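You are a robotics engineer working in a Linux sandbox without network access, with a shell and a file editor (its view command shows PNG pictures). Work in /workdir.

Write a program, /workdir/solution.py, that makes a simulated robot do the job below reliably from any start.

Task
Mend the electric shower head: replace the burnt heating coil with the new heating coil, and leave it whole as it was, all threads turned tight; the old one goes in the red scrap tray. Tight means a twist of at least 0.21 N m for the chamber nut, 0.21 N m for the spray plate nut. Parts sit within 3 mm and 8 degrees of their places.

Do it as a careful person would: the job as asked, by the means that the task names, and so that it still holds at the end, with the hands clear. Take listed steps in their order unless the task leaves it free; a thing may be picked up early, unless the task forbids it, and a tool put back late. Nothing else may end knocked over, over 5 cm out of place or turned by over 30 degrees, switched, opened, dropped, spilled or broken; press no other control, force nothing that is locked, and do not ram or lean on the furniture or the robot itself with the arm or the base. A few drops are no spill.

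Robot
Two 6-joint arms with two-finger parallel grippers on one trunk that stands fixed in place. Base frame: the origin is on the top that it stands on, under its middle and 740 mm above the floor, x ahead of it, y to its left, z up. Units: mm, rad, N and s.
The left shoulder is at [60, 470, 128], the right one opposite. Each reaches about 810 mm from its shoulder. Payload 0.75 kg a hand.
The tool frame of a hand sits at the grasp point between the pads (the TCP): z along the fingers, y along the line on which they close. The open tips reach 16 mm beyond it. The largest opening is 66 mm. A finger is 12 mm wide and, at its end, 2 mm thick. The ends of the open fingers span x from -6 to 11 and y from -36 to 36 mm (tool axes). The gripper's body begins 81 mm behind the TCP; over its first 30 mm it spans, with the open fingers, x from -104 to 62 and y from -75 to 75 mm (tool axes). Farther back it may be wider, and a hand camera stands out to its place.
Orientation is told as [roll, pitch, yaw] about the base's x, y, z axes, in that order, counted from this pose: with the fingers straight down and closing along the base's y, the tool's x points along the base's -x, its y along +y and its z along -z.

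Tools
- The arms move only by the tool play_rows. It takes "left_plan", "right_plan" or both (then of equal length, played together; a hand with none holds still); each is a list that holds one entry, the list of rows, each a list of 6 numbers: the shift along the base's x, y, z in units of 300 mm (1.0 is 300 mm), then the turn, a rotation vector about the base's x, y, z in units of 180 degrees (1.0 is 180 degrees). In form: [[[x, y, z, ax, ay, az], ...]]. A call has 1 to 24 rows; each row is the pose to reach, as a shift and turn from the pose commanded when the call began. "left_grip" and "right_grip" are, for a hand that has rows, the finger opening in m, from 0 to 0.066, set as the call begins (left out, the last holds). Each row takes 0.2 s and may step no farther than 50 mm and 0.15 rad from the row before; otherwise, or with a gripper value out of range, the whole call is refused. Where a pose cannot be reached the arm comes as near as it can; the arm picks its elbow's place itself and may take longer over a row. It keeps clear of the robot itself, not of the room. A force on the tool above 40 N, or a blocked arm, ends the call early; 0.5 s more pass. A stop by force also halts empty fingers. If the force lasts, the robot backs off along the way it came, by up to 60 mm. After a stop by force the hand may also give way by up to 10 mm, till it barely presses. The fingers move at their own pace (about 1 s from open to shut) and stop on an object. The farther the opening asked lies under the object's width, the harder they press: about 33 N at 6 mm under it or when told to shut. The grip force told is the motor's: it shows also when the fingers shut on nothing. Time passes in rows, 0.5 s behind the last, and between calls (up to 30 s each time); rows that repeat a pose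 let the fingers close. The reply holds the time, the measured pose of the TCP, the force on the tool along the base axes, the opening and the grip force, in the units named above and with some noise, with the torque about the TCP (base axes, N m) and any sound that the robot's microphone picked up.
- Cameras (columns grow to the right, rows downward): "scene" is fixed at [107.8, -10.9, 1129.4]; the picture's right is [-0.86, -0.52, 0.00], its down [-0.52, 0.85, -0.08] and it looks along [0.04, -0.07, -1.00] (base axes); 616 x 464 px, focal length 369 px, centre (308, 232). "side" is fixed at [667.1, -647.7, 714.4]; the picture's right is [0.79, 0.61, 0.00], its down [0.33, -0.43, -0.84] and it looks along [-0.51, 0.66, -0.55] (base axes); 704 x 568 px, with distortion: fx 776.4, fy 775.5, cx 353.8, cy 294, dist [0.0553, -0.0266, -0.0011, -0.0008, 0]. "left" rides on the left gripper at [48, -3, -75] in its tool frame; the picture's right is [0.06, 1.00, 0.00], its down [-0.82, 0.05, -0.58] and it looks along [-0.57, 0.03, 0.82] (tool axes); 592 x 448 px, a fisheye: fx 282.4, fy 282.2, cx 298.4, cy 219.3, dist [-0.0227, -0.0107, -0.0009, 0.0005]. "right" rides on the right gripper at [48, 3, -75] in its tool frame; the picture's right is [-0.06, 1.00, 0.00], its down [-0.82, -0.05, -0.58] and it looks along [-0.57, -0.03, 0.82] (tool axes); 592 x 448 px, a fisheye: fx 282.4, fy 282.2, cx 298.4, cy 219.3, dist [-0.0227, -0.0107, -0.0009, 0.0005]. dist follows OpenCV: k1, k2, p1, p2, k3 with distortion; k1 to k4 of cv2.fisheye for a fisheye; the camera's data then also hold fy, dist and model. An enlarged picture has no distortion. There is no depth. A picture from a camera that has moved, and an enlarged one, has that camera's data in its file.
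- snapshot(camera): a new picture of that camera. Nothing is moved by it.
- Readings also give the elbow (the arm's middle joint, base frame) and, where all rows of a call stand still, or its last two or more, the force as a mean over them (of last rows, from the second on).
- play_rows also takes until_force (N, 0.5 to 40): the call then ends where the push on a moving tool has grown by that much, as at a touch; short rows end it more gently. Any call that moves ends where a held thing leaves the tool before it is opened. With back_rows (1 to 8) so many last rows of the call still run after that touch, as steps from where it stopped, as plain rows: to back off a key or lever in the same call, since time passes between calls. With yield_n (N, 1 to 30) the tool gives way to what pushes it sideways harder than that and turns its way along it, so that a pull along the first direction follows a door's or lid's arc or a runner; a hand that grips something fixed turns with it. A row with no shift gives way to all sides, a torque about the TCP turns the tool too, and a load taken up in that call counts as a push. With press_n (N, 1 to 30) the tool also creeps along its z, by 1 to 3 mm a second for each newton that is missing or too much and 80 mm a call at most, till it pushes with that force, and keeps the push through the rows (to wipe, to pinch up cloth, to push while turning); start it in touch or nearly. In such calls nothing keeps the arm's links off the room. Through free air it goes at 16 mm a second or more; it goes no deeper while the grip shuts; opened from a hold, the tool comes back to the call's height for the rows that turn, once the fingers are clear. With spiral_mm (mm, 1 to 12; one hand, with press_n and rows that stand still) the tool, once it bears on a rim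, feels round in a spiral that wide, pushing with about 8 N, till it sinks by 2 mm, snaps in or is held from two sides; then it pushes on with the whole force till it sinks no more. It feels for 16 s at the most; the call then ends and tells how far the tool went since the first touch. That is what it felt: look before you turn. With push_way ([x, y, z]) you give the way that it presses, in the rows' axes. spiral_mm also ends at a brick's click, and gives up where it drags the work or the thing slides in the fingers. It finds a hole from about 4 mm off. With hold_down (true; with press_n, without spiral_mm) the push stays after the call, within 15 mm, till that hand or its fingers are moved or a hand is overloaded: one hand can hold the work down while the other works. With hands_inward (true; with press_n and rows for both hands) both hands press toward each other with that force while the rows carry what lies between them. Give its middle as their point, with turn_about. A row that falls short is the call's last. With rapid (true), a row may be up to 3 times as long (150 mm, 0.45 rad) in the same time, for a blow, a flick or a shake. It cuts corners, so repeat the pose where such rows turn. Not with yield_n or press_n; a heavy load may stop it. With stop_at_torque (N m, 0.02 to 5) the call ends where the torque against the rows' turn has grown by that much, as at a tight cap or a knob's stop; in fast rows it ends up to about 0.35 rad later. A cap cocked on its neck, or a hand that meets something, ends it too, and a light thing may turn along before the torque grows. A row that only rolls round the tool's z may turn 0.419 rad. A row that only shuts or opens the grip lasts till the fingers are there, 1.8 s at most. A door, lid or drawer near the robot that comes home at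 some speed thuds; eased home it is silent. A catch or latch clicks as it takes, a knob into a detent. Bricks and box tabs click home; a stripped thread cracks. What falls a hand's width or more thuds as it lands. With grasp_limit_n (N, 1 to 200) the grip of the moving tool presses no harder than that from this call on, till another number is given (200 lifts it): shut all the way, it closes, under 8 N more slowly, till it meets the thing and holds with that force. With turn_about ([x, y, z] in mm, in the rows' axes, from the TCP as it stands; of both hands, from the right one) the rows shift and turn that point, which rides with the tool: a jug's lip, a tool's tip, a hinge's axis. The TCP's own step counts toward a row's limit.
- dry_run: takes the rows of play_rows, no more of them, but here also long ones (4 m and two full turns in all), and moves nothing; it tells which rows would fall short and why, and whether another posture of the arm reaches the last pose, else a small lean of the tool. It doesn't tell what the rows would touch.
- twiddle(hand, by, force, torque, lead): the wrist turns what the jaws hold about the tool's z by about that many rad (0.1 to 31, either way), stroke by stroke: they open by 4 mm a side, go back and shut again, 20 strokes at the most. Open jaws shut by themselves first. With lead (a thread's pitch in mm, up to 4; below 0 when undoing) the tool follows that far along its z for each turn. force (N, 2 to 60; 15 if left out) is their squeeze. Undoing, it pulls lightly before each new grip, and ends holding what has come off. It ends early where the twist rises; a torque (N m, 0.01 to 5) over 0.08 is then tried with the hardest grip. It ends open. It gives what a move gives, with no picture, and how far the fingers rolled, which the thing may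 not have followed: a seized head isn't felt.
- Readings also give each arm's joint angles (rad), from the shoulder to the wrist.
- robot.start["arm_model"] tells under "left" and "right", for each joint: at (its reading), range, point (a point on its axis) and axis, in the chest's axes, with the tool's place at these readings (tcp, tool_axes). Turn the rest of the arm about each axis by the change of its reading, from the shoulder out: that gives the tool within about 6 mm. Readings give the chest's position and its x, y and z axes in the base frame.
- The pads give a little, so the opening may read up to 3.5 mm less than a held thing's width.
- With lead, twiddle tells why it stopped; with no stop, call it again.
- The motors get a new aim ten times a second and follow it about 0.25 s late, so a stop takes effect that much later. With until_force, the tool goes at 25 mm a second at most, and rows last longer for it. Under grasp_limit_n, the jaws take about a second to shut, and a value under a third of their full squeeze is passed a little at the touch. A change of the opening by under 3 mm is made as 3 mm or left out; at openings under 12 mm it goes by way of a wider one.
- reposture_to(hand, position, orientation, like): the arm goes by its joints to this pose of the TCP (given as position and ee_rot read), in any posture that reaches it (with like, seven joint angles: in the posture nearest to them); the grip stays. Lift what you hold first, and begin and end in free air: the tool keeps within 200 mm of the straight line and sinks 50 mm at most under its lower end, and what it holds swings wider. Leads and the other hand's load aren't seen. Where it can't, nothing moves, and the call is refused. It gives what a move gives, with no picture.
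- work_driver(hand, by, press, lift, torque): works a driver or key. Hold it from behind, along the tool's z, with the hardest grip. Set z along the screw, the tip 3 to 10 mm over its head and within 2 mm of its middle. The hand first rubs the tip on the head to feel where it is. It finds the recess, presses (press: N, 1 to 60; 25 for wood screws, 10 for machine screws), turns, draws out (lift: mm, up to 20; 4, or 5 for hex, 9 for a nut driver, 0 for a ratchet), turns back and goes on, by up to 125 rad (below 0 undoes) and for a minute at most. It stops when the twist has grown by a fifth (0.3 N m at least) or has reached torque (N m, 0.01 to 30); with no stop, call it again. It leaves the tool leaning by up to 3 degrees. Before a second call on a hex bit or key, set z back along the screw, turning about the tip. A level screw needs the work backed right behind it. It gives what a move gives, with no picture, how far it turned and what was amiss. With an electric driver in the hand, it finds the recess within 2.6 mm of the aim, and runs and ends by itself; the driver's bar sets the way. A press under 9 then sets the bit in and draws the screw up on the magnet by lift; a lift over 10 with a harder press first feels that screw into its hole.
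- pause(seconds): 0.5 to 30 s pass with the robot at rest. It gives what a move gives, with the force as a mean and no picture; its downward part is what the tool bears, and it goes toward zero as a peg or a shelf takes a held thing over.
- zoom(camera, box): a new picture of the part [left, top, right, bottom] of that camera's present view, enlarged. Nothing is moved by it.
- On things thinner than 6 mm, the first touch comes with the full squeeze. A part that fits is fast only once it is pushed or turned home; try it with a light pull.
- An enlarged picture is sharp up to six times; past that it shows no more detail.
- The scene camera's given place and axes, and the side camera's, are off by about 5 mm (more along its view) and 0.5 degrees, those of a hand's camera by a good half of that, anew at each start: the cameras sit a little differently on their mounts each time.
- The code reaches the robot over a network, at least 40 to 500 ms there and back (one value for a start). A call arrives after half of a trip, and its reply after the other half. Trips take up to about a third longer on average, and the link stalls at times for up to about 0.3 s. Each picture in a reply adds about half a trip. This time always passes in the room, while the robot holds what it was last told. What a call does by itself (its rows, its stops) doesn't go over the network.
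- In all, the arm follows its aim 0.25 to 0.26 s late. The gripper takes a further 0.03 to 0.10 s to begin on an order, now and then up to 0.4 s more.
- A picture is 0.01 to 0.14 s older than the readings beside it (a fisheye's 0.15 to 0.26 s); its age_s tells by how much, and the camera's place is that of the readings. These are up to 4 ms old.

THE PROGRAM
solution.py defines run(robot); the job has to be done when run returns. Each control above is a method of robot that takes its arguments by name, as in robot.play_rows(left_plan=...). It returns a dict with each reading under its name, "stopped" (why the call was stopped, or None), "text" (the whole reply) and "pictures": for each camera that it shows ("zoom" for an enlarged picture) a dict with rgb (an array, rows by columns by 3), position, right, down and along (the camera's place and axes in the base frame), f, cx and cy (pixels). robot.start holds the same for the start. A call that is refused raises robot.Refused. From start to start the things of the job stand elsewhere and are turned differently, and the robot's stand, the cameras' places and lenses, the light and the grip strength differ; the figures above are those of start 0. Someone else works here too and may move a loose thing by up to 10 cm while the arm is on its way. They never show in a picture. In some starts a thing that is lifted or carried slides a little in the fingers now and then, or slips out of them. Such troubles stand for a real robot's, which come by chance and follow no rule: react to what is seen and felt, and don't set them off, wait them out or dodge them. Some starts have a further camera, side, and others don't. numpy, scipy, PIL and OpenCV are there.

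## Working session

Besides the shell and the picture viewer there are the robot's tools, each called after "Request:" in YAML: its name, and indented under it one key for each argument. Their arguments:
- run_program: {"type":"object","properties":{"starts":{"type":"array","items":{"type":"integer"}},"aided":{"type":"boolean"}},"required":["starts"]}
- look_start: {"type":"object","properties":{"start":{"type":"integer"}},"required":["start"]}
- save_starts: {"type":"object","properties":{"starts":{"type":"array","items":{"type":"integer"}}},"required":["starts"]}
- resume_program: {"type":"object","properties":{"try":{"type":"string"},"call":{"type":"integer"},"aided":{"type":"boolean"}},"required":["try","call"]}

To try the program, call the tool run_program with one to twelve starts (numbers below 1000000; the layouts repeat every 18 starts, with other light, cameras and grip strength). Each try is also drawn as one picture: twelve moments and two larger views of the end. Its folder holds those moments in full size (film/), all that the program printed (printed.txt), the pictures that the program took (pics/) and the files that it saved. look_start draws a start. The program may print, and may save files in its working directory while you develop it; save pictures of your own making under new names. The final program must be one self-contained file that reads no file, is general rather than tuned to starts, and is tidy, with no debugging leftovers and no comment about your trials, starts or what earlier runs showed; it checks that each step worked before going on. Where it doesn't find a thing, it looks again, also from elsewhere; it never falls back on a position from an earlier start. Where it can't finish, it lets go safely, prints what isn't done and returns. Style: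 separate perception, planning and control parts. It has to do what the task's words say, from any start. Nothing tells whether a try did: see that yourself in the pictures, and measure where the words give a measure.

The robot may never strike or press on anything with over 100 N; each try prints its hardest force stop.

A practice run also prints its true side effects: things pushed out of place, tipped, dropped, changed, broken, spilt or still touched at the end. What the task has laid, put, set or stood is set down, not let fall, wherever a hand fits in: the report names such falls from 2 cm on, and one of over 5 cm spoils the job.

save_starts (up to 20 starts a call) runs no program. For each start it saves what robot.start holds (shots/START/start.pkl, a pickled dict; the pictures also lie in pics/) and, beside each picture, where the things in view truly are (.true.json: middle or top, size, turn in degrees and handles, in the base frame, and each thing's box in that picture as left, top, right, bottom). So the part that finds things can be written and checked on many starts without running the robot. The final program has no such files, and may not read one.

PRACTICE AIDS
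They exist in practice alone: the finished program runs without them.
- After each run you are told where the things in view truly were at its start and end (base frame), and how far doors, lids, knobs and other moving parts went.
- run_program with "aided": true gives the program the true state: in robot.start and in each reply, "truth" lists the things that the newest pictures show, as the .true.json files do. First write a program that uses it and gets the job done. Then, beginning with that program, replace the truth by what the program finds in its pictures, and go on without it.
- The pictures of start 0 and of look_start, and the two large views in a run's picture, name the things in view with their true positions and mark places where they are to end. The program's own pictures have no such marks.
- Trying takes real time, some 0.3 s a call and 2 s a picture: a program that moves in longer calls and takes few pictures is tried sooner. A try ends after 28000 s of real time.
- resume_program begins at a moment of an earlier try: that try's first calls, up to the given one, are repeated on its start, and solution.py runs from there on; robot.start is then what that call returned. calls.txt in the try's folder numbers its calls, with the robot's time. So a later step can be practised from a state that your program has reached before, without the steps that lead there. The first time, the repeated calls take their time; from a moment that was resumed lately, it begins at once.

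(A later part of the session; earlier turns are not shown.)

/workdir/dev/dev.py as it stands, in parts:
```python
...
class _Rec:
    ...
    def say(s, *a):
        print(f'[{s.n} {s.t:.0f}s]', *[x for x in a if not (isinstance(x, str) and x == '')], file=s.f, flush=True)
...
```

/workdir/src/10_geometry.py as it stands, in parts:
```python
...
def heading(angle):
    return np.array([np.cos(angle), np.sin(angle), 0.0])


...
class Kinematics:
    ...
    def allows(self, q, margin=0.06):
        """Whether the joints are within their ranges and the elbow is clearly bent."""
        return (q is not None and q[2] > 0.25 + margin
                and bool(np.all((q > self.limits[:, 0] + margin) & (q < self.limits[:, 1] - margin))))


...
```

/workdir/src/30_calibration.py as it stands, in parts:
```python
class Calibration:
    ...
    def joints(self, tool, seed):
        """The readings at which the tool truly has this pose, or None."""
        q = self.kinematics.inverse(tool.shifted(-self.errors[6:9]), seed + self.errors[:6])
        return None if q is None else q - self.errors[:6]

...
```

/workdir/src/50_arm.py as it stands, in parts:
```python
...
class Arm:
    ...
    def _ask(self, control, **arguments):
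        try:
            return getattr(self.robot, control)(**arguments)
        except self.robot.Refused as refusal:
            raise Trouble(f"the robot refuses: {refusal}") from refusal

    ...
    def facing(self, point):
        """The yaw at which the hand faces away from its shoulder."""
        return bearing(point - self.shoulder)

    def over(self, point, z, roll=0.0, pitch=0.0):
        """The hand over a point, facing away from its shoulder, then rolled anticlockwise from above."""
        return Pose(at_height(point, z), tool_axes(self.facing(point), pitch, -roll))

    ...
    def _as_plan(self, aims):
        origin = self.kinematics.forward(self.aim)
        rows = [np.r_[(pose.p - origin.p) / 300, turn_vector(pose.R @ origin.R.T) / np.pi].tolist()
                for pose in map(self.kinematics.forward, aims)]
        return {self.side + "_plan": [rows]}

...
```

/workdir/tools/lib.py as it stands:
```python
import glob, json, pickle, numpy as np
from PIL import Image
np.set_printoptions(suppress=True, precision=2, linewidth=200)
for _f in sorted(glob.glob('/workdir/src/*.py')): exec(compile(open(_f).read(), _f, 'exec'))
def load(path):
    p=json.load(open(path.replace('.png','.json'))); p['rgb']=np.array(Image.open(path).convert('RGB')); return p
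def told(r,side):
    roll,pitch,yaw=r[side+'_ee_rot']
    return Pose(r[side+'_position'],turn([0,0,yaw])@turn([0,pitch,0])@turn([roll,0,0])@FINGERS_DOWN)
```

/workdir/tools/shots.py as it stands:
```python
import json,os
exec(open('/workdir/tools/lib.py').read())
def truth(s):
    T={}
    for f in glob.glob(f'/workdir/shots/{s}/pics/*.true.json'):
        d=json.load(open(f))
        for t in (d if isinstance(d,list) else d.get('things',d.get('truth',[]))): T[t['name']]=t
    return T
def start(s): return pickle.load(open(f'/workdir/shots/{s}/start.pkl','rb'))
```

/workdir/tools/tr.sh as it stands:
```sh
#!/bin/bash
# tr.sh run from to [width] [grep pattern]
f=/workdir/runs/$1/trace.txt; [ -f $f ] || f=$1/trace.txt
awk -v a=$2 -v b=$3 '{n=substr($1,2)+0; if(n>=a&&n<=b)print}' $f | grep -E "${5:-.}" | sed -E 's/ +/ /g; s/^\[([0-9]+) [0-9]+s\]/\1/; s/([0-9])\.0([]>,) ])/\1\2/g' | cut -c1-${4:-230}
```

```bash
cd /workdir; cat tools/t_bench.py tools/t_coil.py tools/data.py; cat shots/17/*scene.true.json 2>/dev/null | head -5 | cut -c1-1500; ls shots/17 shots/17/* | head -30
```

```text
exec(open('/workdir/tools/shots.py').read()); exec(open('/workdir/tools/data.py').read().split('\n',1)[1])
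class A:
    def __init__(s,y): s.shoulder=np.array([60,y,128.])
    facing=Arm.facing; over=Arm.over
ims=[]
for s in range(36):
    T=truth(s); b=T['shower head body']; a=np.radians(b['yaw']+90); c=at_height(np.array(b['centre'])-23*heading(a),0)
    v=View(load(f'shots/{s}/pics/000_scene.png')); B=Bench(); B.take_in(v)
    tr=at_height(T['red scrap tray']['centre'],0); H=A(470*np.sign(tr[1])); Wk=A(-470*np.sign(tr[1])); site=work_site(upright(c,0,a),H); n=np.array(T['new heating coil']['centre'])
    print(s,'coil in lane frame',site.inverse().apply(n),'tray',site.inverse().apply(tr),'surr',B.surrounds(c),B.surrounds(n), 'coil reach %.0f'%radii(n-H.shoulder), [int(radii(x-n)) for x in find_places(v,NEW_COIL,BENCH_MIDDLE,BENCH_HALF) if B.surrounds(x) and radii(x-c)>70 and 120<min(radii(x-H.shoulder),radii(x-Wk.shoulder))<500], [int(radii(x-c)) for x in find_heads(v,BENCH_MIDDLE,380) if B.surrounds(x)], 'LANE'*any(radii(n-p)<r+25 for p,r in holder_lane(site)))
    im=v.sample(v.rgb,B.points); im[B.bare]=im[B.bare]*0.6+np.array([0,100,0]); im=cv2.resize(im,None,fx=2,fy=2)
    def circ(p,r,col): cv2.circle(im,tuple(np.round((p-B.points[0,0])[:2]/2).astype(int)),int(r/2),col,1)
    obs=[(tr,85),*holder_lane(site)]
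    for p,r in obs: circ(p,r,(0,0,255))
    try: circ(B.free_spot(H,19,n,obs),19,(255,128,0))
    except Trouble: print('  no spot for the coil')
    for part in COVERS:
        try: p=B.free_spot(Wk,part.radius,(site.p+Wk.shoulder)/2,obs); obs.append((p,part.radius)); circ(p,part.radius,(255,0,255))
        except Trouble: print('  no spot for',part.name)
    ims.append(im[:, 20:330].transpose(1,0,2)[::-1,::-1])
sheet(ims[18:],'v/a.png',5,340,[str(s) for s in range(18,36)])
exec(open('/workdir/tools/data.py').read())
import sys,time
def pairs():
    for r in [r for r in RUNS if r>='026']:
        V=[v for v in views(r) if v.zoom and 'new coil' in v.tag and 'find_part' not in v.tag]
        for a,b in zip(V,V[1:]):
            if b.n==a.n+2 and radii(a.tool.p-b.tool.p)<8 and abs(wrap(a.tool.yaw-b.tool.yaw))>1.5: yield r,a,b
if __name__=='__main__':
    ims=[];lab=[]
    for r,a,b in pairs():
        c=np.array(a.truth.get('new heating coil',{'centre':[0,0,0]})['centre'])
        # where the zoom is centred
        m=a.levelled(a.pose.p+a.rays(a.size/2),20)
        t0=time.time(); p=fit_coil([a,b],m); true=radii(c-m)<35
        print(r,a.n,'true' if true else 'FALSE',p and ((p.p-20*p.axis-c).round(1),round(np.degrees(p.tilt),1)),a.truth.get('new heating coil',{}).get('tilt'))
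        if (p is None)==true:
            for v in (a,b): ims+=[v.rgb,(colour_mask(v,'orange')*255).astype(np.uint8)]; lab+=[r[4:]+' %d'%v.n,'']
    if ims: sheet(ims[:24],'v/a.png',8,230,lab)
exec(open('/workdir/tools/lib.py').read())
import os
def views(run, tag=None):
    """calibrated views of a run"""
    V=pickle.load(open(f'/workdir/runs/{run}/views.pkl','rb'))
    files=[f for f in sorted(glob.glob(f'/workdir/runs/{run}/pics/*.png'),key=lambda f:int(os.path.basename(f).split('_')[0])) if not os.path.basename(f).startswith('000_') and 'scene' not in f and 'side' not in f]
    assert len(files)==len(V),(run,len(files),len(V))
    out=[]
    for f,(n,d) in zip(files,sorted(V.items())):
        if tag and not any(d['tag'].startswith(t) for t in ([tag] if isinstance(tag,str) else tag)): continue
        v=View(load(f)); v.pose=Pose(*d['pose']); v.tool=Pose(*d['tool']); v.opening=d['opening']; v.truth=d['truth']; v.tag=d['tag']; v.n=n; v.file=f; v.side=d['side']; v.zoom=d['zoom']; v.run=run
        out.append(v)
    return out
RUNS=[os.path.basename(os.path.dirname(f)) for f in sorted(glob.glob('/workdir/runs/*/views.pkl'))]
def sheet(ims,out,cols=4,w=400,labels=None):
    rows=(len(ims)+cols-1)//cols; hs=[int(i.shape[0]*w/i.shape[1]) for i in ims]; h=min(max(hs),w)
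    M=np.zeros((rows*h,cols*w,3),np.uint8)
    for j,im in enumerate(ims):
        s=min(w/im.shape[1],h/im.shape[0]); im=cv2.resize(im if im.ndim==3 else np.dstack([im]*3),None,fx=s,fy=s,interpolation=cv2.INTER_AREA)[:h,:w].copy()
        if labels: cv2.putText(im,labels[j],(4,14),0,0.45,(255,0,255),1,cv2.LINE_AA)
        M[(j//cols)*h:(j//cols)*h+im.shape[0],(j%cols)*w:(j%cols)*w+im.shape[1]]=im
    Image.fromarray(M).save(out)
shots/17/start.pkl

shots/17:
pics
start.pkl

shots/17/pics:
000_left.json
000_left.png
000_left.true.json
000_right.json
000_right.png
000_right.true.json
000_scene.json
000_scene.png
000_scene.true.json
000_side.json
000_side.png
000_side.true.json
```

```bash
cd /workdir; cat > /tmp/t.py <<'E'
exec(open('/workdir/tools/shots.py').read())
for s in range(18):
    T=truth(s)
    print(s,[(k[:12],t.get('centre'),t.get('size'),t.get('yaw')) for k,t in T.items() if not any(w in k for w in ('nut','plate','bowl','chamber','burnt'))])
E
python3 /tmp/t.py | cut -c1-420; python3 tools/t_bench.py > /tmp/bench.txt; grep -c . /tmp/bench.txt
```

```text
0 [('shower head ', [205.0, 53.0, 64.0], [120.0, 166.0, 128.0], 88.0), ('new heating ', [232.0, 243.0, 29.0], [38.0, 36.0, 40.0], 145.0), ('scrap tray', None, [124.0, 94.0], 100.0), ('spare coil b', [210.0, 250.0, 5.0], [120.0, 100.0, 9.0], 123.0), ('red scrap tr', [21.0, 266.0, 13.0], [130.0, 100.0, 25.0], 100.0)]
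1 [('shower head ', [124.0, 131.0, 64.0], [120.0, 166.0, 128.0], -97.0), ('new heating ', [88.0, -242.0, 29.0], [38.0, 36.0, 40.0], 135.0), ('scrap tray', None, [124.0, 94.0], -104.0), ('shower head ', [439.0, 50.0, 133.0], [420.0, 193.0, 265.0], -103.0), ('red scrap tr', [215.0, -243.0, 13.0], [130.0, 100.0, 25.0], -104.0), ('spare coil b', [57.0, -195.0, 5.0], [120.0, 100.0, 9.0], -59.0)]
2 [('shower head ', [157.0, 13.0, 64.0], [120.0, 166.0, 128.0], -75.0), ('new heating ', [30.0, -317.0, 17.0], [38.0, 36.0, 40.0], 170.0), ('scrap tray', None, [124.0, 94.0], -101.0), ('red scrap tr', [234.0, -273.0, 13.0], [130.0, 100.0, 25.0], -101.0), ('shower head ', [442.0, -99.0, 133.0], [420.0, 193.0, 265.0], -91.0), ('spare coil b', [71.0, -230.0, 5.0], [120.0, 100.0, 9.0], -108.0)]
3 [('shower head ', [66.0, 145.0, 64.0], [120.0, 166.0, 128.0], -103.0), ('new heating ', [74.0, -270.0, 29.0], [38.0, 36.0, 40.0], -75.0), ('scrap tray', None, [124.0, 94.0], -95.0), ('red scrap tr', [235.0, -245.0, 13.0], [130.0, 100.0, 25.0], -95.0), ('shower head ', [452.0, 7.0, 133.0], [420.0, 193.0, 265.0], -79.0)]
4 [('shower head ', [165.0, 115.0, 64.0], [120.0, 166.0, 128.0], -56.0), ('new heating ', [59.0, -136.0, 29.0], [38.0, 36.0, 40.0], -122.0), ('scrap tray', None, [124.0, 94.0], -87.0), ('shower head ', [412.0, -14.0, 133.0], [420.0, 193.0, 265.0], -87.0), ('red scrap tr', [222.0, -216.0, 13.0], [130.0, 100.0, 25.0], -87.0), ('spare coil b', [83.0, -172.0, 5.0], [120.0, 100.0, 9.0], -107.0)]
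5 [('shower head ', [160.0, -22.0, 64.0], [120.0, 166.0, 128.0], -91.0), ('new heating ', [11.0, -281.0, 29.0], [38.0, 36.0, 40.0], 168.0), ('scrap tray', None, [124.0, 94.0], -85.0), ('red scrap tr', [202.0, -253.0, 13.0], [130.0, 100.0, 25.0], -85.0)]
6 [('shower head ', [178.0, -30.0, 64.0], [120.0, 166.0, 128.0], -126.0), ('new heating ', [12.0, -241.0, 25.0], [38.0, 36.0, 40.0], -90.0), ('scrap tray', None, [124.0, 94.0], -104.0), ('red scrap tr', [257.0, -274.0, 13.0], [130.0, 100.0, 25.0], -104.0), ('spare coil b', [77.0, -283.0, 5.0], [120.0, 100.0, 9.0], -90.0)]
7 [('shower head ', [203.0, 68.0, 64.0], [120.0, 166.0, 128.0], 110.0), ('new heating ', [232.0, 254.0, 29.0], [38.0, 36.0, 40.0], -76.0), ('scrap tray', None, [124.0, 94.0], 90.0), ('spare coil b', [187.0, 279.0, 5.0], [120.0, 100.0, 9.0], 79.0), ('red scrap tr', [35.0, 303.0, 13.0], [130.0, 100.0, 25.0], 90.0)]
8 [('shower head ', [177.0, 107.0, 64.0], [120.0, 166.0, 128.0], -63.0), ('new heating ', [17.0, -149.0, 25.0], [38.0, 36.0, 40.0], 35.0), ('scrap tray', None, [124.0, 94.0], -81.0), ('shower head ', [460.0, 94.0, 133.0], [420.0, 193.0, 265.0], -75.0), ('red scrap tr', [251.0, -237.0, 13.0], [130.0, 100.0, 25.0], -81.0), ('spare coil b', [59.0, -224.0, 5.0], [120.0, 100.0, 9.0], -111.0)]
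9 [('shower head ', [189.0, 14.0, 64.0], [120.0, 166.0, 128.0], -58.0), ('new heating ', [82.0, -212.0, 29.0], [38.0, 36.0, 40.0], -77.0), ('scrap tray', None, [124.0, 94.0], -118.0), ('red scrap tr', [226.0, -216.0, 13.0], [130.0, 100.0, 25.0], -118.0), ('shower head ', [452.0, 87.0, 133.0], [420.0, 193.0, 265.0], -79.0)]
10 [('shower head ', [176.0, 40.0, 64.0], [120.0, 166.0, 128.0], -64.0), ('new heating ', [41.0, -314.0, 29.0], [38.0, 36.0, 40.0], 28.0), ('scrap tray', None, [124.0, 94.0], -86.0), ('red scrap tr', [215.0, -277.0, 13.0], [130.0, 100.0, 25.0], -86.0), ('spare coil b', [41.0, -261.0, 5.0], [120.0, 100.0, 9.0], -101.0)]
11 [('shower head ', [160.0, 100.0, 64.0], [120.0, 166.0, 128.0], -70.0), ('new heating ', [14.0, -250.0, 25.0], [38.0, 36.0, 40.0], 84.0), ('scrap tray', None, [124.0, 94.0], -64.0), ('shower head ', [449.0, 60.0, 133.0], [420.0, 193.0, 265.0], -86.0), ('red scrap tr', [234.0, -221.0, 13.0], [130.0, 100.0, 25.0], -64.0), ('spare coil b', [77.0, -266.0, 5.0], [120.0, 100.0, 9.0], -108.0)]
12 [('shower head ', [193.0, 19.0, 64.0], [120.0, 166.0, 128.0], -124.0), ('new heating ', [20.0, -262.0, 29.0], [38.0, 36.0, 40.0], 94.0), ('scrap tray', None, [124.0, 94.0], -74.0), ('shower head ', [449.0, 46.0, 133.0], [420.0, 193.0, 265.0], -91.0), ('red scrap tr', [266.0, -220.0, 13.0], [130.0, 100.0, 25.0], -74.0), ('spare coil b', [13.0, -197.0, 5.0], [120.0, 100.0, 9.0], -110.0)]
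13 [('shower head ', [190.0, 9.0, 64.0], [120.0, 166.0, 128.0], 128.0), ('new heating ', [208.0, 249.0, 29.0], [38.0, 36.0, 40.0], 141.0), ('scrap tray', None, [124.0, 94.0], 83.0), ('spare coil b', [237.0, 283.0, 5.0], [120.0, 100.0, 9.0], 74.0), ('red scrap tr', [9.0, 274.0, 13.0], [130.0, 100.0, 25.0], 83.0)]
14 [('shower head ', [74.0, 142.0, 64.0], [120.0, 166.0, 128.0], -99.0), ('new heating ', [84.0, -239.0, 25.0], [38.0, 36.0, 40.0], 96.0), ('scrap tray', None, [124.0, 94.0], -85.0), ('red scrap tr', [232.0, -218.0, 13.0], [130.0, 100.0, 25.0], -85.0)]
15 [('shower head ', [165.0, 36.0, 64.0], [120.0, 166.0, 128.0], -121.0), ('new heating ', [12.0, -178.0, 29.0], [38.0, 36.0, 40.0], 39.0), ('scrap tray', None, [124.0, 94.0], -93.0), ('shower head ', [422.0, 38.0, 133.0], [420.0, 193.0, 265.0], -101.0), ('red scrap tr', [218.0, -235.0, 13.0], [130.0, 100.0, 25.0], -93.0), ('spare coil b', [21.0, -215.0, 5.0], [120.0, 100.0, 9.0], -73.0)]
16 [('shower head ', [161.0, 33.0, 64.0], [120.0, 166.0, 128.0], -44.0), ('new heating ', [26.0, -224.0, 29.0], [38.0, 36.0, 40.0], -92.0), ('scrap tray', None, [124.0, 94.0], -95.0), ('red scrap tr', [228.0, -221.0, 13.0], [130.0, 100.0, 25.0], -95.0), ('shower head ', [434.0, -51.0, 133.0], [420.0, 193.0, 265.0], -100.0), ('lantern post', [365.0, 490.0, -184.0], [240.0, 300.0, 22.0], -90.0)]
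17 [('shower head ', [202.0, 1.0, 64.0], [120.0, 166.0, 128.0], 112.0), ('new heating ', [165.0, 170.0, 17.0], [38.0, 36.0, 40.0], 132.0), ('scrap tray', None, [124.0, 94.0], 81.0), ('spare coil b', [215.0, 262.0, 5.0], [120.0, 100.0, 9.0], 116.0), ('red scrap tr', [25.0, 286.0, 13.0], [130.0, 100.0, 25.0], 81.0)]
45
```

View /workdir/v/a.png

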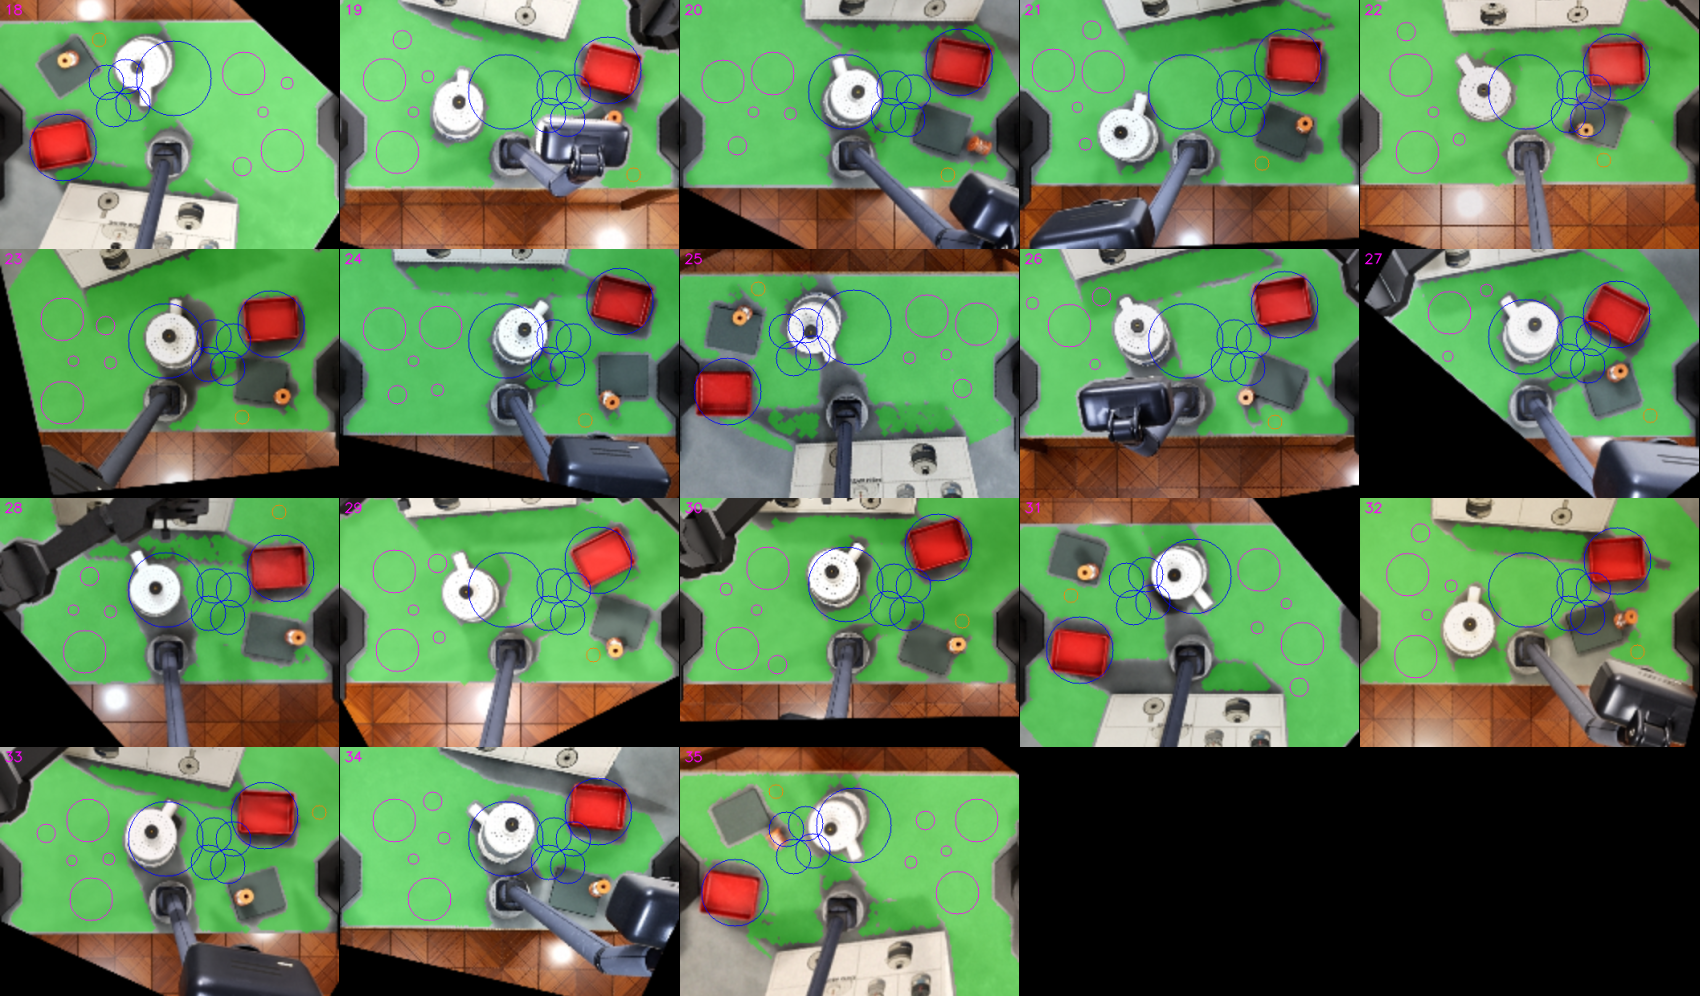

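```bash
cd /workdir; tools/tr.sh 028_start2 70 112 260; cat build.sh; ls runs/028_start2; python3 - <<'E'
import pickle
D=pickle.load(open('/workdir/runs/028_start2/log.pkl','rb'))
k=0
for n,name,kw,r in D['log']:
    if name=='dry_run' and k<3: print(n,r['text'][:700]); k+=1
E
```

```text
71 fit 5 83 (<159.5 9 116 y-9 t0>,0.106)
73 fit 6 76 (<159.7 9.4 116 y-9 t0>,0.108)
75 fit 7 78 (<159.6 9.5 116 y-9 t0>,0.122)
75 calibrate(R doubt=3) = True <159.6 9.5 0 y-102 t0> q[55.1 0.4 -6 -79.3 -42.8 49.6] foot[-1 -0.7 -3.2] cam[0.2 1.2 -2.7]{body 165 11 0-128 y-101 t0}
75 ===== 2 stand the new coil ready
80 find_places(view new coil [150 0 0] 420) = ([24.8 -314.9 20]) {new 30 -317 -7-42 y170 t93}
80 let_go(L) L@<301.4 469.1 321.3 y180 t0.1> w66
88 fit_coil((view,view) [24.8 -314.9 20]) = <29.6 -342.8 16.4 y-17 t90.9> {new 30 -317 -7-42 y170 t93}
88 free_spot(R 19 [35.5 -323.7 16.8] ..) = [-42 -292 0]
89 <dry_run> ["right hand would fall short: row 1, 2, 3, 4, 5, 6, 7, 8 (row 1: the arm would meet the robot's body; short by 6 mm and 0.07 rad; no clear posture reaches the last pose from here)"] can_reach
89 can_reach(R <34.6 -326.7 74.7 y-107 t0> <34.6 -326.7 19.7 y-107 t0>) = False
90 <dry_run> ["right hand would fall short: row 2, 7, 8 (row 2: the arm would meet the robot's body; short by 5 mm and 0 rad; no clear posture reaches the last pose from here; it does with the tool turned by [ can_reach
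90 can_reach(R <39.4 -311.2 72.3 y-107 t17.2> <34.6 -326.7 19.7 y-107 t17.2>) = False
91 <dry_run> ["right hand would fall short: row 1, 2, 3, 4, 5, 6, 7, 8 (row 1: the arm would meet the robot's body; short by 26 mm and 0.244 rad; no clear posture reaches the last pose from here)"] can_reach
91 can_reach(R <29.8 -342.2 72.3 y-107 t17.2> <34.6 -326.7 19.7 y-107 t17.2>) = False
92 <dry_run> ["right hand would fall short: row 7, 8 (row 7: the arm would meet the robot's body; short by 4 mm and 0 rad; no clear posture reaches the last pose from here; it does with the tool turned by [-0. can_reach
92 can_reach(R <43.1 -299.2 66.6 y-107 t148.5> <34.6 -326.7 19.7 y-107 t148.5>) = False
92 can_reach(R <26.1 -354.2 66.6 y-107 t148.5> <34.6 -326.7 19.7 y-107 t148.5>) = False
92 ##### TROUBLE the hand can't get at the new coil
92 >unload(L)
92 unload
92 let_go(L) L@<301.4 469.1 321.3 y180 t0.1> w66
92 >unload(R)
92 unload
92 let_go(R) R@<25 -313.9 121.2 y-75 t0.4> w66
95 ===== 2 stand the new coil ready
95 let_go(L) L@<301.4 469.1 321.3 y180 t0.1> w66
103 fit_coil((view,view) [35.5 -323.7 16.8]) = <29.6 -342.8 16.5 y-18 t91.3> {new 30 -317 -7-42 y170 t93}
103 free_spot(R 19 [35.6 -323.7 16.9] ..) = [-42 -292 0]
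104 <dry_run> ["right hand would fall short: row 1, 2, 3, 4, 5, 6, 7, 8 (row 1: the arm would meet the robot's body; short by 6 mm and 0.07 rad; no clear posture reaches the last pose from here)"] can_reach
104 can_reach(R <34.7 -326.8 74.8 y-107 t0> <34.7 -326.8 19.8 y-107 t0>) = False
105 <dry_run> ["right hand would fall short: row 2, 7, 8 (row 2: the arm would meet the robot's body; short by 10 mm and 0 rad; no clear posture reaches the last pose from here; it does with the tool turned by can_reach
105 can_reach(R <39.5 -311.3 72.4 y-107 t17.2> <34.7 -326.8 19.8 y-107 t17.2>) = False
106 <dry_run> ["right hand would fall short: row 1, 2, 3, 4, 5, 6, 7, 8 (row 1: the arm would meet the robot's body; short by 27 mm and 0.279 rad; no clear posture reaches the last pose from here)"] can_reach
106 can_reach(R <29.8 -342.3 72.4 y-107 t17.2> <34.7 -326.8 19.8 y-107 t17.2>) = False
107 <dry_run> ["right hand would fall short: row 7, 8 (row 7: the arm would meet the robot's body; short by 4 mm and 0 rad; no clear posture reaches the last pose from here; it does with the tool turned by [-0. can_reach
107 can_reach(R <43.3 -299.3 66.7 y-107 t148.5> <34.7 -326.8 19.8 y-107 t148.5>) = False
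108 <dry_run> ["right hand would fall short: row 1, 2, 3, 4, 5, 6, 7, 8 (row 1: the arm would meet the robot's body; short by 37 mm and 0.401 rad; no clear posture reaches the last pose from here)"] can_reach
108 can_reach(R <26.1 -354.2 66.7 y-107 t148.5> <34.7 -326.8 19.8 y-107 t148.5>) = False
108 ##### TROUBLE the hand can't get at the new coil
108 >unload(L)
108 unload
108 let_go(L) L@<301.4 469.1 321.3 y180 t0.1> w66
108 >unload(R)
108 unload
108 let_go(R) R@<35.9 -321.1 118.3 y-79 t0.4> w66
111 ===== 2 stand the new coil ready
111 let_go(L) L@<301.4 469.1 321.3 y180 t0.1> w66
#!/bin/bash
# build.sh final | build.sh dev ["python settings"] [state.pkl]
cd /workdir
if [ "$1" = final ]; then cat src/*.py > solution.py; else
cat src/*.py dev/dev.py > solution.py; echo "$2" >> solution.py
if [ -n "$3" ]; then python3 -c "
import sys,zlib,base64
print('STATE_B64 = %r' % base64.b64encode(zlib.compress(open('$3','rb').read())).decode())" >> solution.py; fi; fi
python3 -c "import ast;ast.parse(open('solution.py').read())"
calls.txt
film
film.png
log.pkl
pics
printed.txt
solution.py
state_0030_step1.pkl
state_0075_step2.pkl
trace.txt
views.pkl
89 right hand would fall short: row 1, 2, 3, 4, 5, 6, 7, 8 (row 1: the arm would meet the robot's body; short by 6.0 mm and 0.07 rad; no clear posture reaches the last pose from here)
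90 right hand would fall short: row 2, 7, 8 (row 2: the arm would meet the robot's body; short by 5.0 mm and 0.0 rad; no clear posture reaches the last pose from here; it does with the tool turned by [-0.209, -0.436, 0.192] rad about the base axes)
91 right hand would fall short: row 1, 2, 3, 4, 5, 6, 7, 8 (row 1: the arm would meet the robot's body; short by 26.0 mm and 0.244 rad; no clear posture reaches the last pose from here)
```

```bash
cd /workdir; cat > /tmp/extra.py <<'E'
FIRST, LAST = 99, 99
def EXTRA(rep):
    import re
    arm = rep.holder
    arm.aim = arm.q
    def test(poses):
        out = []
        for pose in poses:
            q = arm.calibration.joints(pose, arm.q)
            if not arm.kinematics.allows(q): out.append('x'); continue
            t = arm._ask('dry_run', **arm._as_plan([q]))['text']
            m = re.search(r'short by ([\d.]+) mm and ([\d.]+)', t)
            out.append('.' if 'fall short' not in t else '%.0f/%.2f' % (float(m[1]), float(m[2])))
        return out
    f = arm.facing(np.array([34.6, -326.7, 0]))
    for pitch in (0, -0.25, -0.5):
        for z in (20, 60):
            for r in (135, 145, 155, 170):
                p = arm.shoulder + r * heading(f)
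                say('pitch', pitch, 'z', z, 'r', r, test([arm.over(p, z, roll, pitch) for roll in (-1.5, -0.9, -0.47, -0.25, 0, 0.25, 0.47, 0.9, 1.5)]))
E
./build.sh dev "$(cat /tmp/extra.py)" runs/028_start2/state_0075_step2.pkl; echo ok
```

```text
ok
```

Request:
resume_program:
  try: "028_start2"
  call: 75
  aided: true

```text
start 2: the program ran to its end; ended at 141 s after 216 calls; force stops 0; side effects: none; picture: runs/029_start2/film.png
truly, at the start (base frame, mm): shower head body middle [157.0, 13.0, 64.0], turned -75.0 degrees; spreader bowl middle [135.0, 7.0, 74.0], turned -75.0 degrees; spray plate middle [135.0, 7.0, 103.0], turned -75.0 degrees; new heating coil middle [30.0, -317.0, 17.0], turned 170.0 degrees; spray plate nut middle [135.0, 7.0, 123.0], turned -75.0 degrees; scrap tray top [234.0, -273.0, 4.0], turned -101.0 degrees; red scrap tray middle [234.0, -273.0, 13.0], turned -101.0 degrees; shower head leaflet middle [442.0, -99.0, 133.0], turned -91.0 degrees; spare coil board middle [71.0, -230.0, 5.0], turned -108.0 degrees
truly, at the end (base frame, mm): shower head body middle [161.0, -12.0, 64.0], turned 169.0 degrees; spreader bowl middle [165.0, 11.0, 74.0], turned 169.0 degrees; spray plate middle [165.0, 11.0, 103.0], turned 169.0 degrees; new heating coil middle [30.0, -317.0, 17.0], turned 170.0 degrees; spray plate nut middle [165.0, 11.0, 123.0], turned 169.0 degrees; scrap tray top [234.0, -273.0, 4.0], turned -101.0 degrees; shower head leaflet middle [442.0, -99.0, 133.0], turned -91.0 degrees; spare coil board middle [71.0, -230.0, 5.0], turned -108.0 degrees; red scrap tray middle [234.0, -273.0, 13.0], turned -101.0 degrees
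The shower head is mended.
```

```bash
cd /workdir; grep pitch runs/029_start2/trace.txt | sed "s/'//g" | cut -d']' -f2-
```

```text
 pitch 0 z 20 r 135 [49/0.16, 38/0.05, 24/0.02, 15/0.00, ., 13/0.02, 24/0.05, 41/0.12, 51/0.23]
 pitch 0 z 20 r 145 [39/0.12, 32/0.05, 16/0.02, 6/0.00, ., ., 13/0.04, 34/0.10, 41/0.19]
 pitch 0 z 20 r 155 [27/0.09, 25/0.04, 7/0.00, ., ., ., ., 25/0.09, 30/0.14]
 pitch 0 z 20 r 170 [8/0.04, 12/0.02, ., ., ., ., ., 10/0.04, 12/0.05]
 pitch 0 z 60 r 135 [33/0.10, 27/0.04, 11/0.00, ., ., ., 7/0.02, 26/0.09, 35/0.16]
 pitch 0 z 60 r 145 [22/0.07, 18/0.04, ., ., ., ., ., 16/0.05, 24/0.12]
 pitch 0 z 60 r 155 [12/0.04, 10/0.02, ., ., ., ., ., 5/0.02, 14/0.07]
 pitch 0 z 60 r 170 [., ., ., ., ., ., ., ., .]
 pitch -0.25 z 20 r 135 [37/0.12, 28/0.05, 10/0.00, ., ., ., 4/0.02, 27/0.09, 37/0.17]
 pitch -0.25 z 20 r 145 [24/0.09, 19/0.04, ., ., ., ., ., 16/0.05, 26/0.12]
 pitch -0.25 z 20 r 155 [11/0.04, 8/0.02, ., ., ., ., ., 4/0.02, 15/0.07]
 pitch -0.25 z 20 r 170 [., ., ., ., ., ., ., ., .]
 pitch -0.25 z 60 r 135 [28/0.09, 23/0.04, 10/0.00, ., ., ., 4/0.02, 21/0.07, 30/0.14]
 pitch -0.25 z 60 r 145 [17/0.05, 12/0.02, ., ., ., ., ., 9/0.04, 20/0.09]
 pitch -0.25 z 60 r 155 [5/0.02, ., ., ., ., ., ., ., 8/0.04]
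 pitch -0.25 z 60 r 170 [., ., ., ., ., ., ., ., .]
 pitch -0.5 z 20 r 135 [27/0.09, 23/0.05, 12/0.02, 4/0.00, ., ., 6/0.02, 20/0.07, 30/0.14]
 pitch -0.5 z 20 r 145 [15/0.05, 13/0.02, ., ., ., ., ., 8/0.04, 19/0.09]
 pitch -0.5 z 20 r 155 [., ., ., ., ., ., ., ., 6/0.04]
 pitch -0.5 z 20 r 170 [., ., ., ., ., ., ., ., .]
 pitch -0.5 z 60 r 135 [25/0.09, 23/0.05, 11/0.02, 4/0.00, ., ., 6/0.02, 20/0.07, 27/0.14]
 pitch -0.5 z 60 r 145 [14/0.05, 12/0.02, ., ., ., ., ., 8/0.04, 17/0.09]
 pitch -0.5 z 60 r 155 [., ., ., ., ., ., ., ., 6/0.04]
 pitch -0.5 z 60 r 170 [., ., ., ., ., ., ., ., .]
```

```bash
cd /workdir; python3 tools/t_coil.py 2>&1 | tail -70 | cut -c1-120
```

```text
026_start14 77 true None 23
026_start14 93 true (array([-0.9, -0.5,  2.4]), np.float64(0.3)) 0
026_start17 83 true (array([ 3.2, -1.4, -0.2]), np.float64(93.4)) 93
026_start17 101 true (array([ 3.8, -0.2, -0.8]), np.float64(93.1)) 93
026_start17 120 true (array([ 3.3,  0.2, -0.4]), np.float64(0.4)) 0
026_start2 83 true (array([ 6.1, -6.6, -0.2]), np.float64(91.6)) 93
026_start2 95 true (array([ 6.2, -6.6, -0.1]), np.float64(91.7)) 93
026_start2 107 true (array([ 6.2, -6.7, -0.2]), np.float64(91.7)) 93
026_start2 119 true (array([ 6. , -6.7, -0. ]), np.float64(91.3)) 93
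026_start3 78 true (array([ 3.1, -2.9,  1.1]), np.float64(0.4)) 0
026_start34 92 true (array([ 1.7, -0.8,  0.4]), np.float64(0.2)) 0
026_start4 78 true (array([-2.4, -1.3,  0.9]), np.float64(0.3)) 0
026_start4 94 true (array([-2.3, -0.9, -0.1]), np.float64(0.7)) 0
026_start6 89 true (array([ 2.8, -0.1, -0.8]), np.float64(21.9)) 21
026_start6 106 true (array([ 0.2,  0.1, -0.4]), np.float64(0.6)) 0
026_start8 80 true (array([-3.1, -5.1, -0.3]), np.float64(20.2)) 19
026_start8 92 true (array([-3.1, -5.3,  0. ]), np.float64(20.1)) 19
026_start8 104 true (array([-3.2, -4.9, -0.5]), np.float64(20.5)) 19
026_start8 116 true (array([-3.2, -5.1, -0.4]), np.float64(20.4)) 19
026_start9 79 true (array([-7.3, -0.5,  0.9]), np.float64(0.5)) 0
028_start10 92 true (array([-8. ,  3.3,  0.3]), np.float64(1.2)) 0
028_start10 320 true (array([-8. ,  3.3,  1. ]), np.float64(1.0)) 0
028_start11 84 true (array([-0.7, -1.2, -0.5]), np.float64(20.9)) 19
028_start11 104 true (array([-1. , -1.5,  0.2]), np.float64(0.9)) 0
028_start11 339 true (array([-0.9, -1.6,  0.2]), np.float64(0.7)) 0
028_start12 78 true (array([ 4.3, -0.5,  1. ]), np.float64(0.9)) 0
028_start12 312 true (array([ 4.7, -0.4,  1.1]), np.float64(0.9)) 0
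028_start15 80 true (array([2. , 1.9, 0.8]), np.float64(0.4)) 0
028_start15 320 true (array([2.1, 2.1, 0.7]), np.float64(0.3)) 0
028_start16 81 true (array([-4.6, -4.6,  0.9]), np.float64(0.2)) 0
028_start16 328 true (array([-4.5, -4.8,  1.2]), np.float64(0.2)) 0
028_start18 91 true (array([-10.7,  -2.3,  -0.1]), np.float64(0.8)) 0
028_start18 320 true (array([-10.7,  -2. ,  -0.1]), np.float64(0.5)) 0
028_start2 85 true (array([ 5.5, -6.6, -0.2]), np.float64(90.9)) 93
028_start2 100 true (array([ 5.6, -6.7, -0.1]), np.float64(91.3)) 93
028_start2 115 true (array([ 5.7, -6.8, -0. ]), np.float64(90.9)) 93
028_start2 130 true (array([ 5.6, -6.6, -0.4]), np.float64(91.3)) 93
028_start22 81 true (array([-2.6, -2.4, -0.6]), np.float64(0.2)) 0
028_start22 102 true (array([-3.1, -2.6,  0.2]), np.float64(0.1)) 0
028_start22 326 true (array([-3.4, -2.7,  0.5]), np.float64(0.3)) 0
028_start35 79 true (array([ 2.1, -1.5, -0.2]), np.float64(93.1)) 93
028_start35 101 true None 93
028_start35 111 true None 93
028_start35 133 FALSE None 93
028_start35 143 true None 93
028_start35 153 true None 93
028_start35 176 true None 93
028_start35 186 true None 93
028_start35 209 true None 93
028_start35 219 true None 93
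028_start35 241 FALSE None 93
028_start5 82 true (array([ 5.4, -0.4,  0.3]), np.float64(0.4)) 0
028_start5 321 true (array([ 5.4, -0.6,  0.7]), np.float64(0.3)) 0
028_start7 81 true None 0
028_start7 320 true (array([ 1.3, -0.3,  0.5]), np.float64(0.6)) 0
028_start8 81 true (array([-3. , -4.3, -0.6]), np.float64(20.2)) 19
028_start8 101 true None 0
028_start8 356 true None 0
028_start8 367 FALSE None 0
028_start8 377 FALSE (array([284.2, -30.8,   1.9]), np.float64(8.9)) 0
028_start8 396 FALSE (array([304.8, 100.9,  -1.9]), np.float64(2.1)) 0
Traceback (most recent call last):
  File "/workdir/tools/t_coil.py", line 10, in <module>
    for r,a,b in pairs():
                 ~~~~~^^
  File "/workdir/tools/t_coil.py", line 5, in pairs
    V=[v for v in views(r) if v.zoom and 'new coil' in v.tag and 'find_part' not in v.tag]
                  ~~~~~^^^
  File "<string>", line 7, in views
AssertionError: ('029_start2', 1, 0)
```

View /workdir/v/a.png

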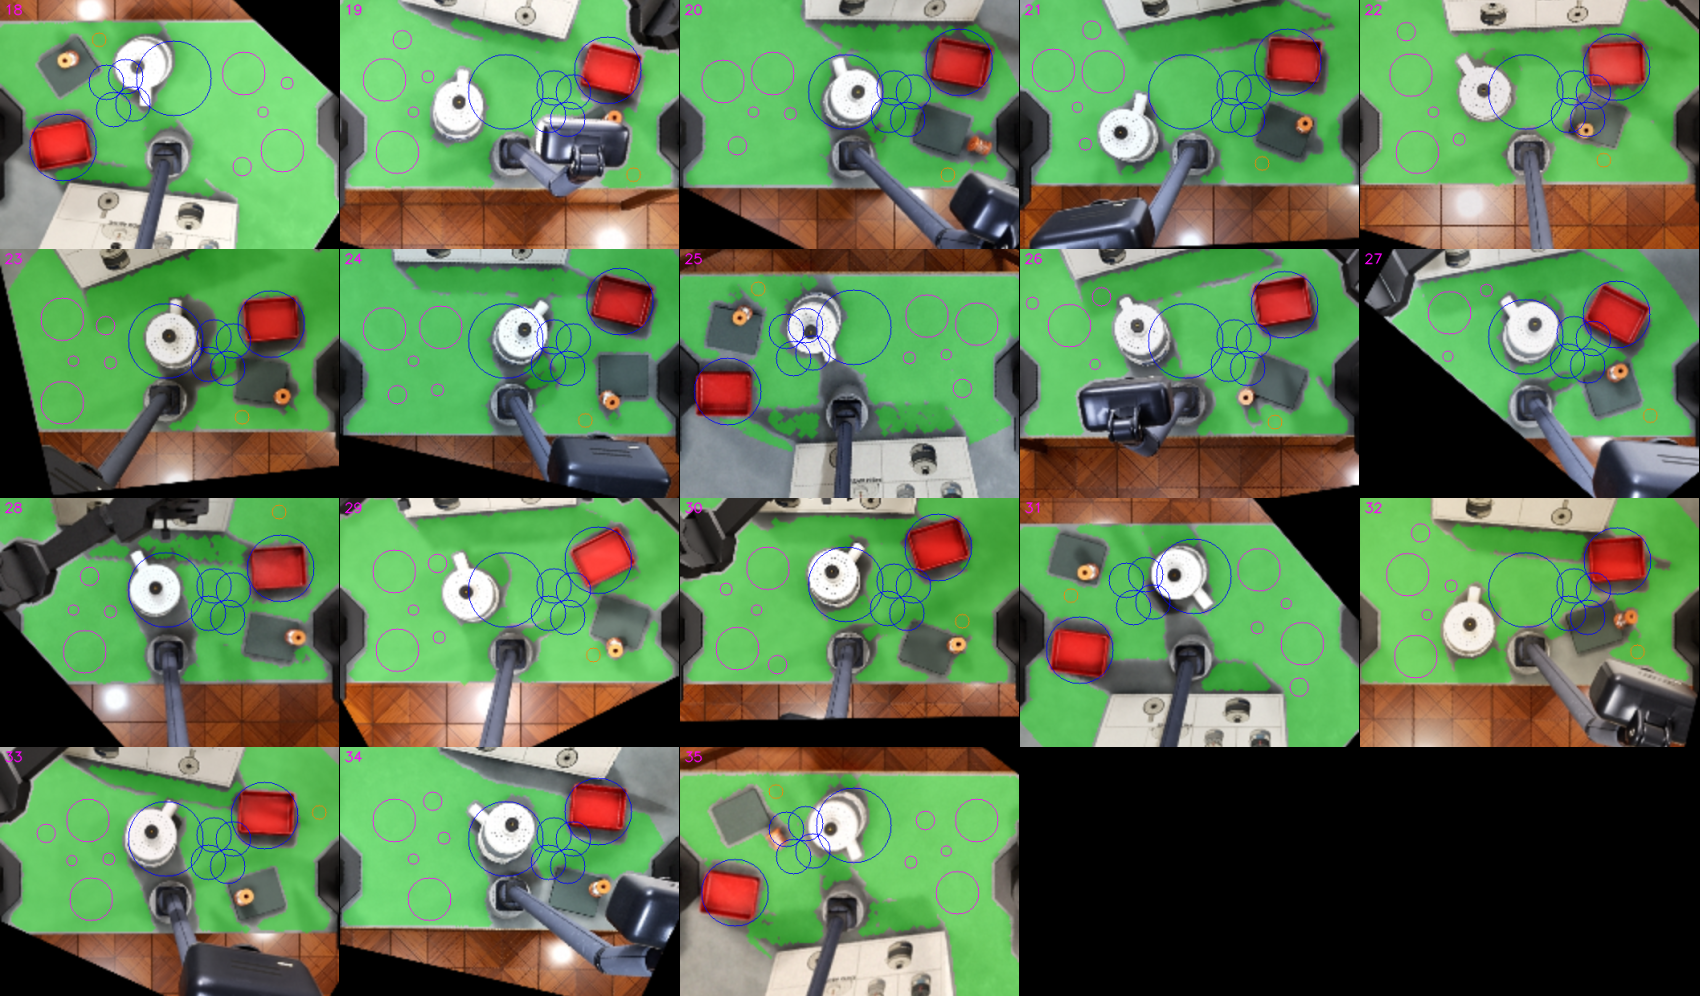

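```bash
cd /workdir; rm runs/029_start2/views.pkl; python3 tools/t_coil.py 2>&1 | tail -4 | cut -c1-120
```

```text
028_start8 356 true None 0
028_start8 367 FALSE None 0
028_start8 377 FALSE (array([284.2, -30.8,   1.9]), np.float64(8.9)) 0
028_start8 396 FALSE (array([304.8, 100.9,  -1.9]), np.float64(2.1)) 0
```

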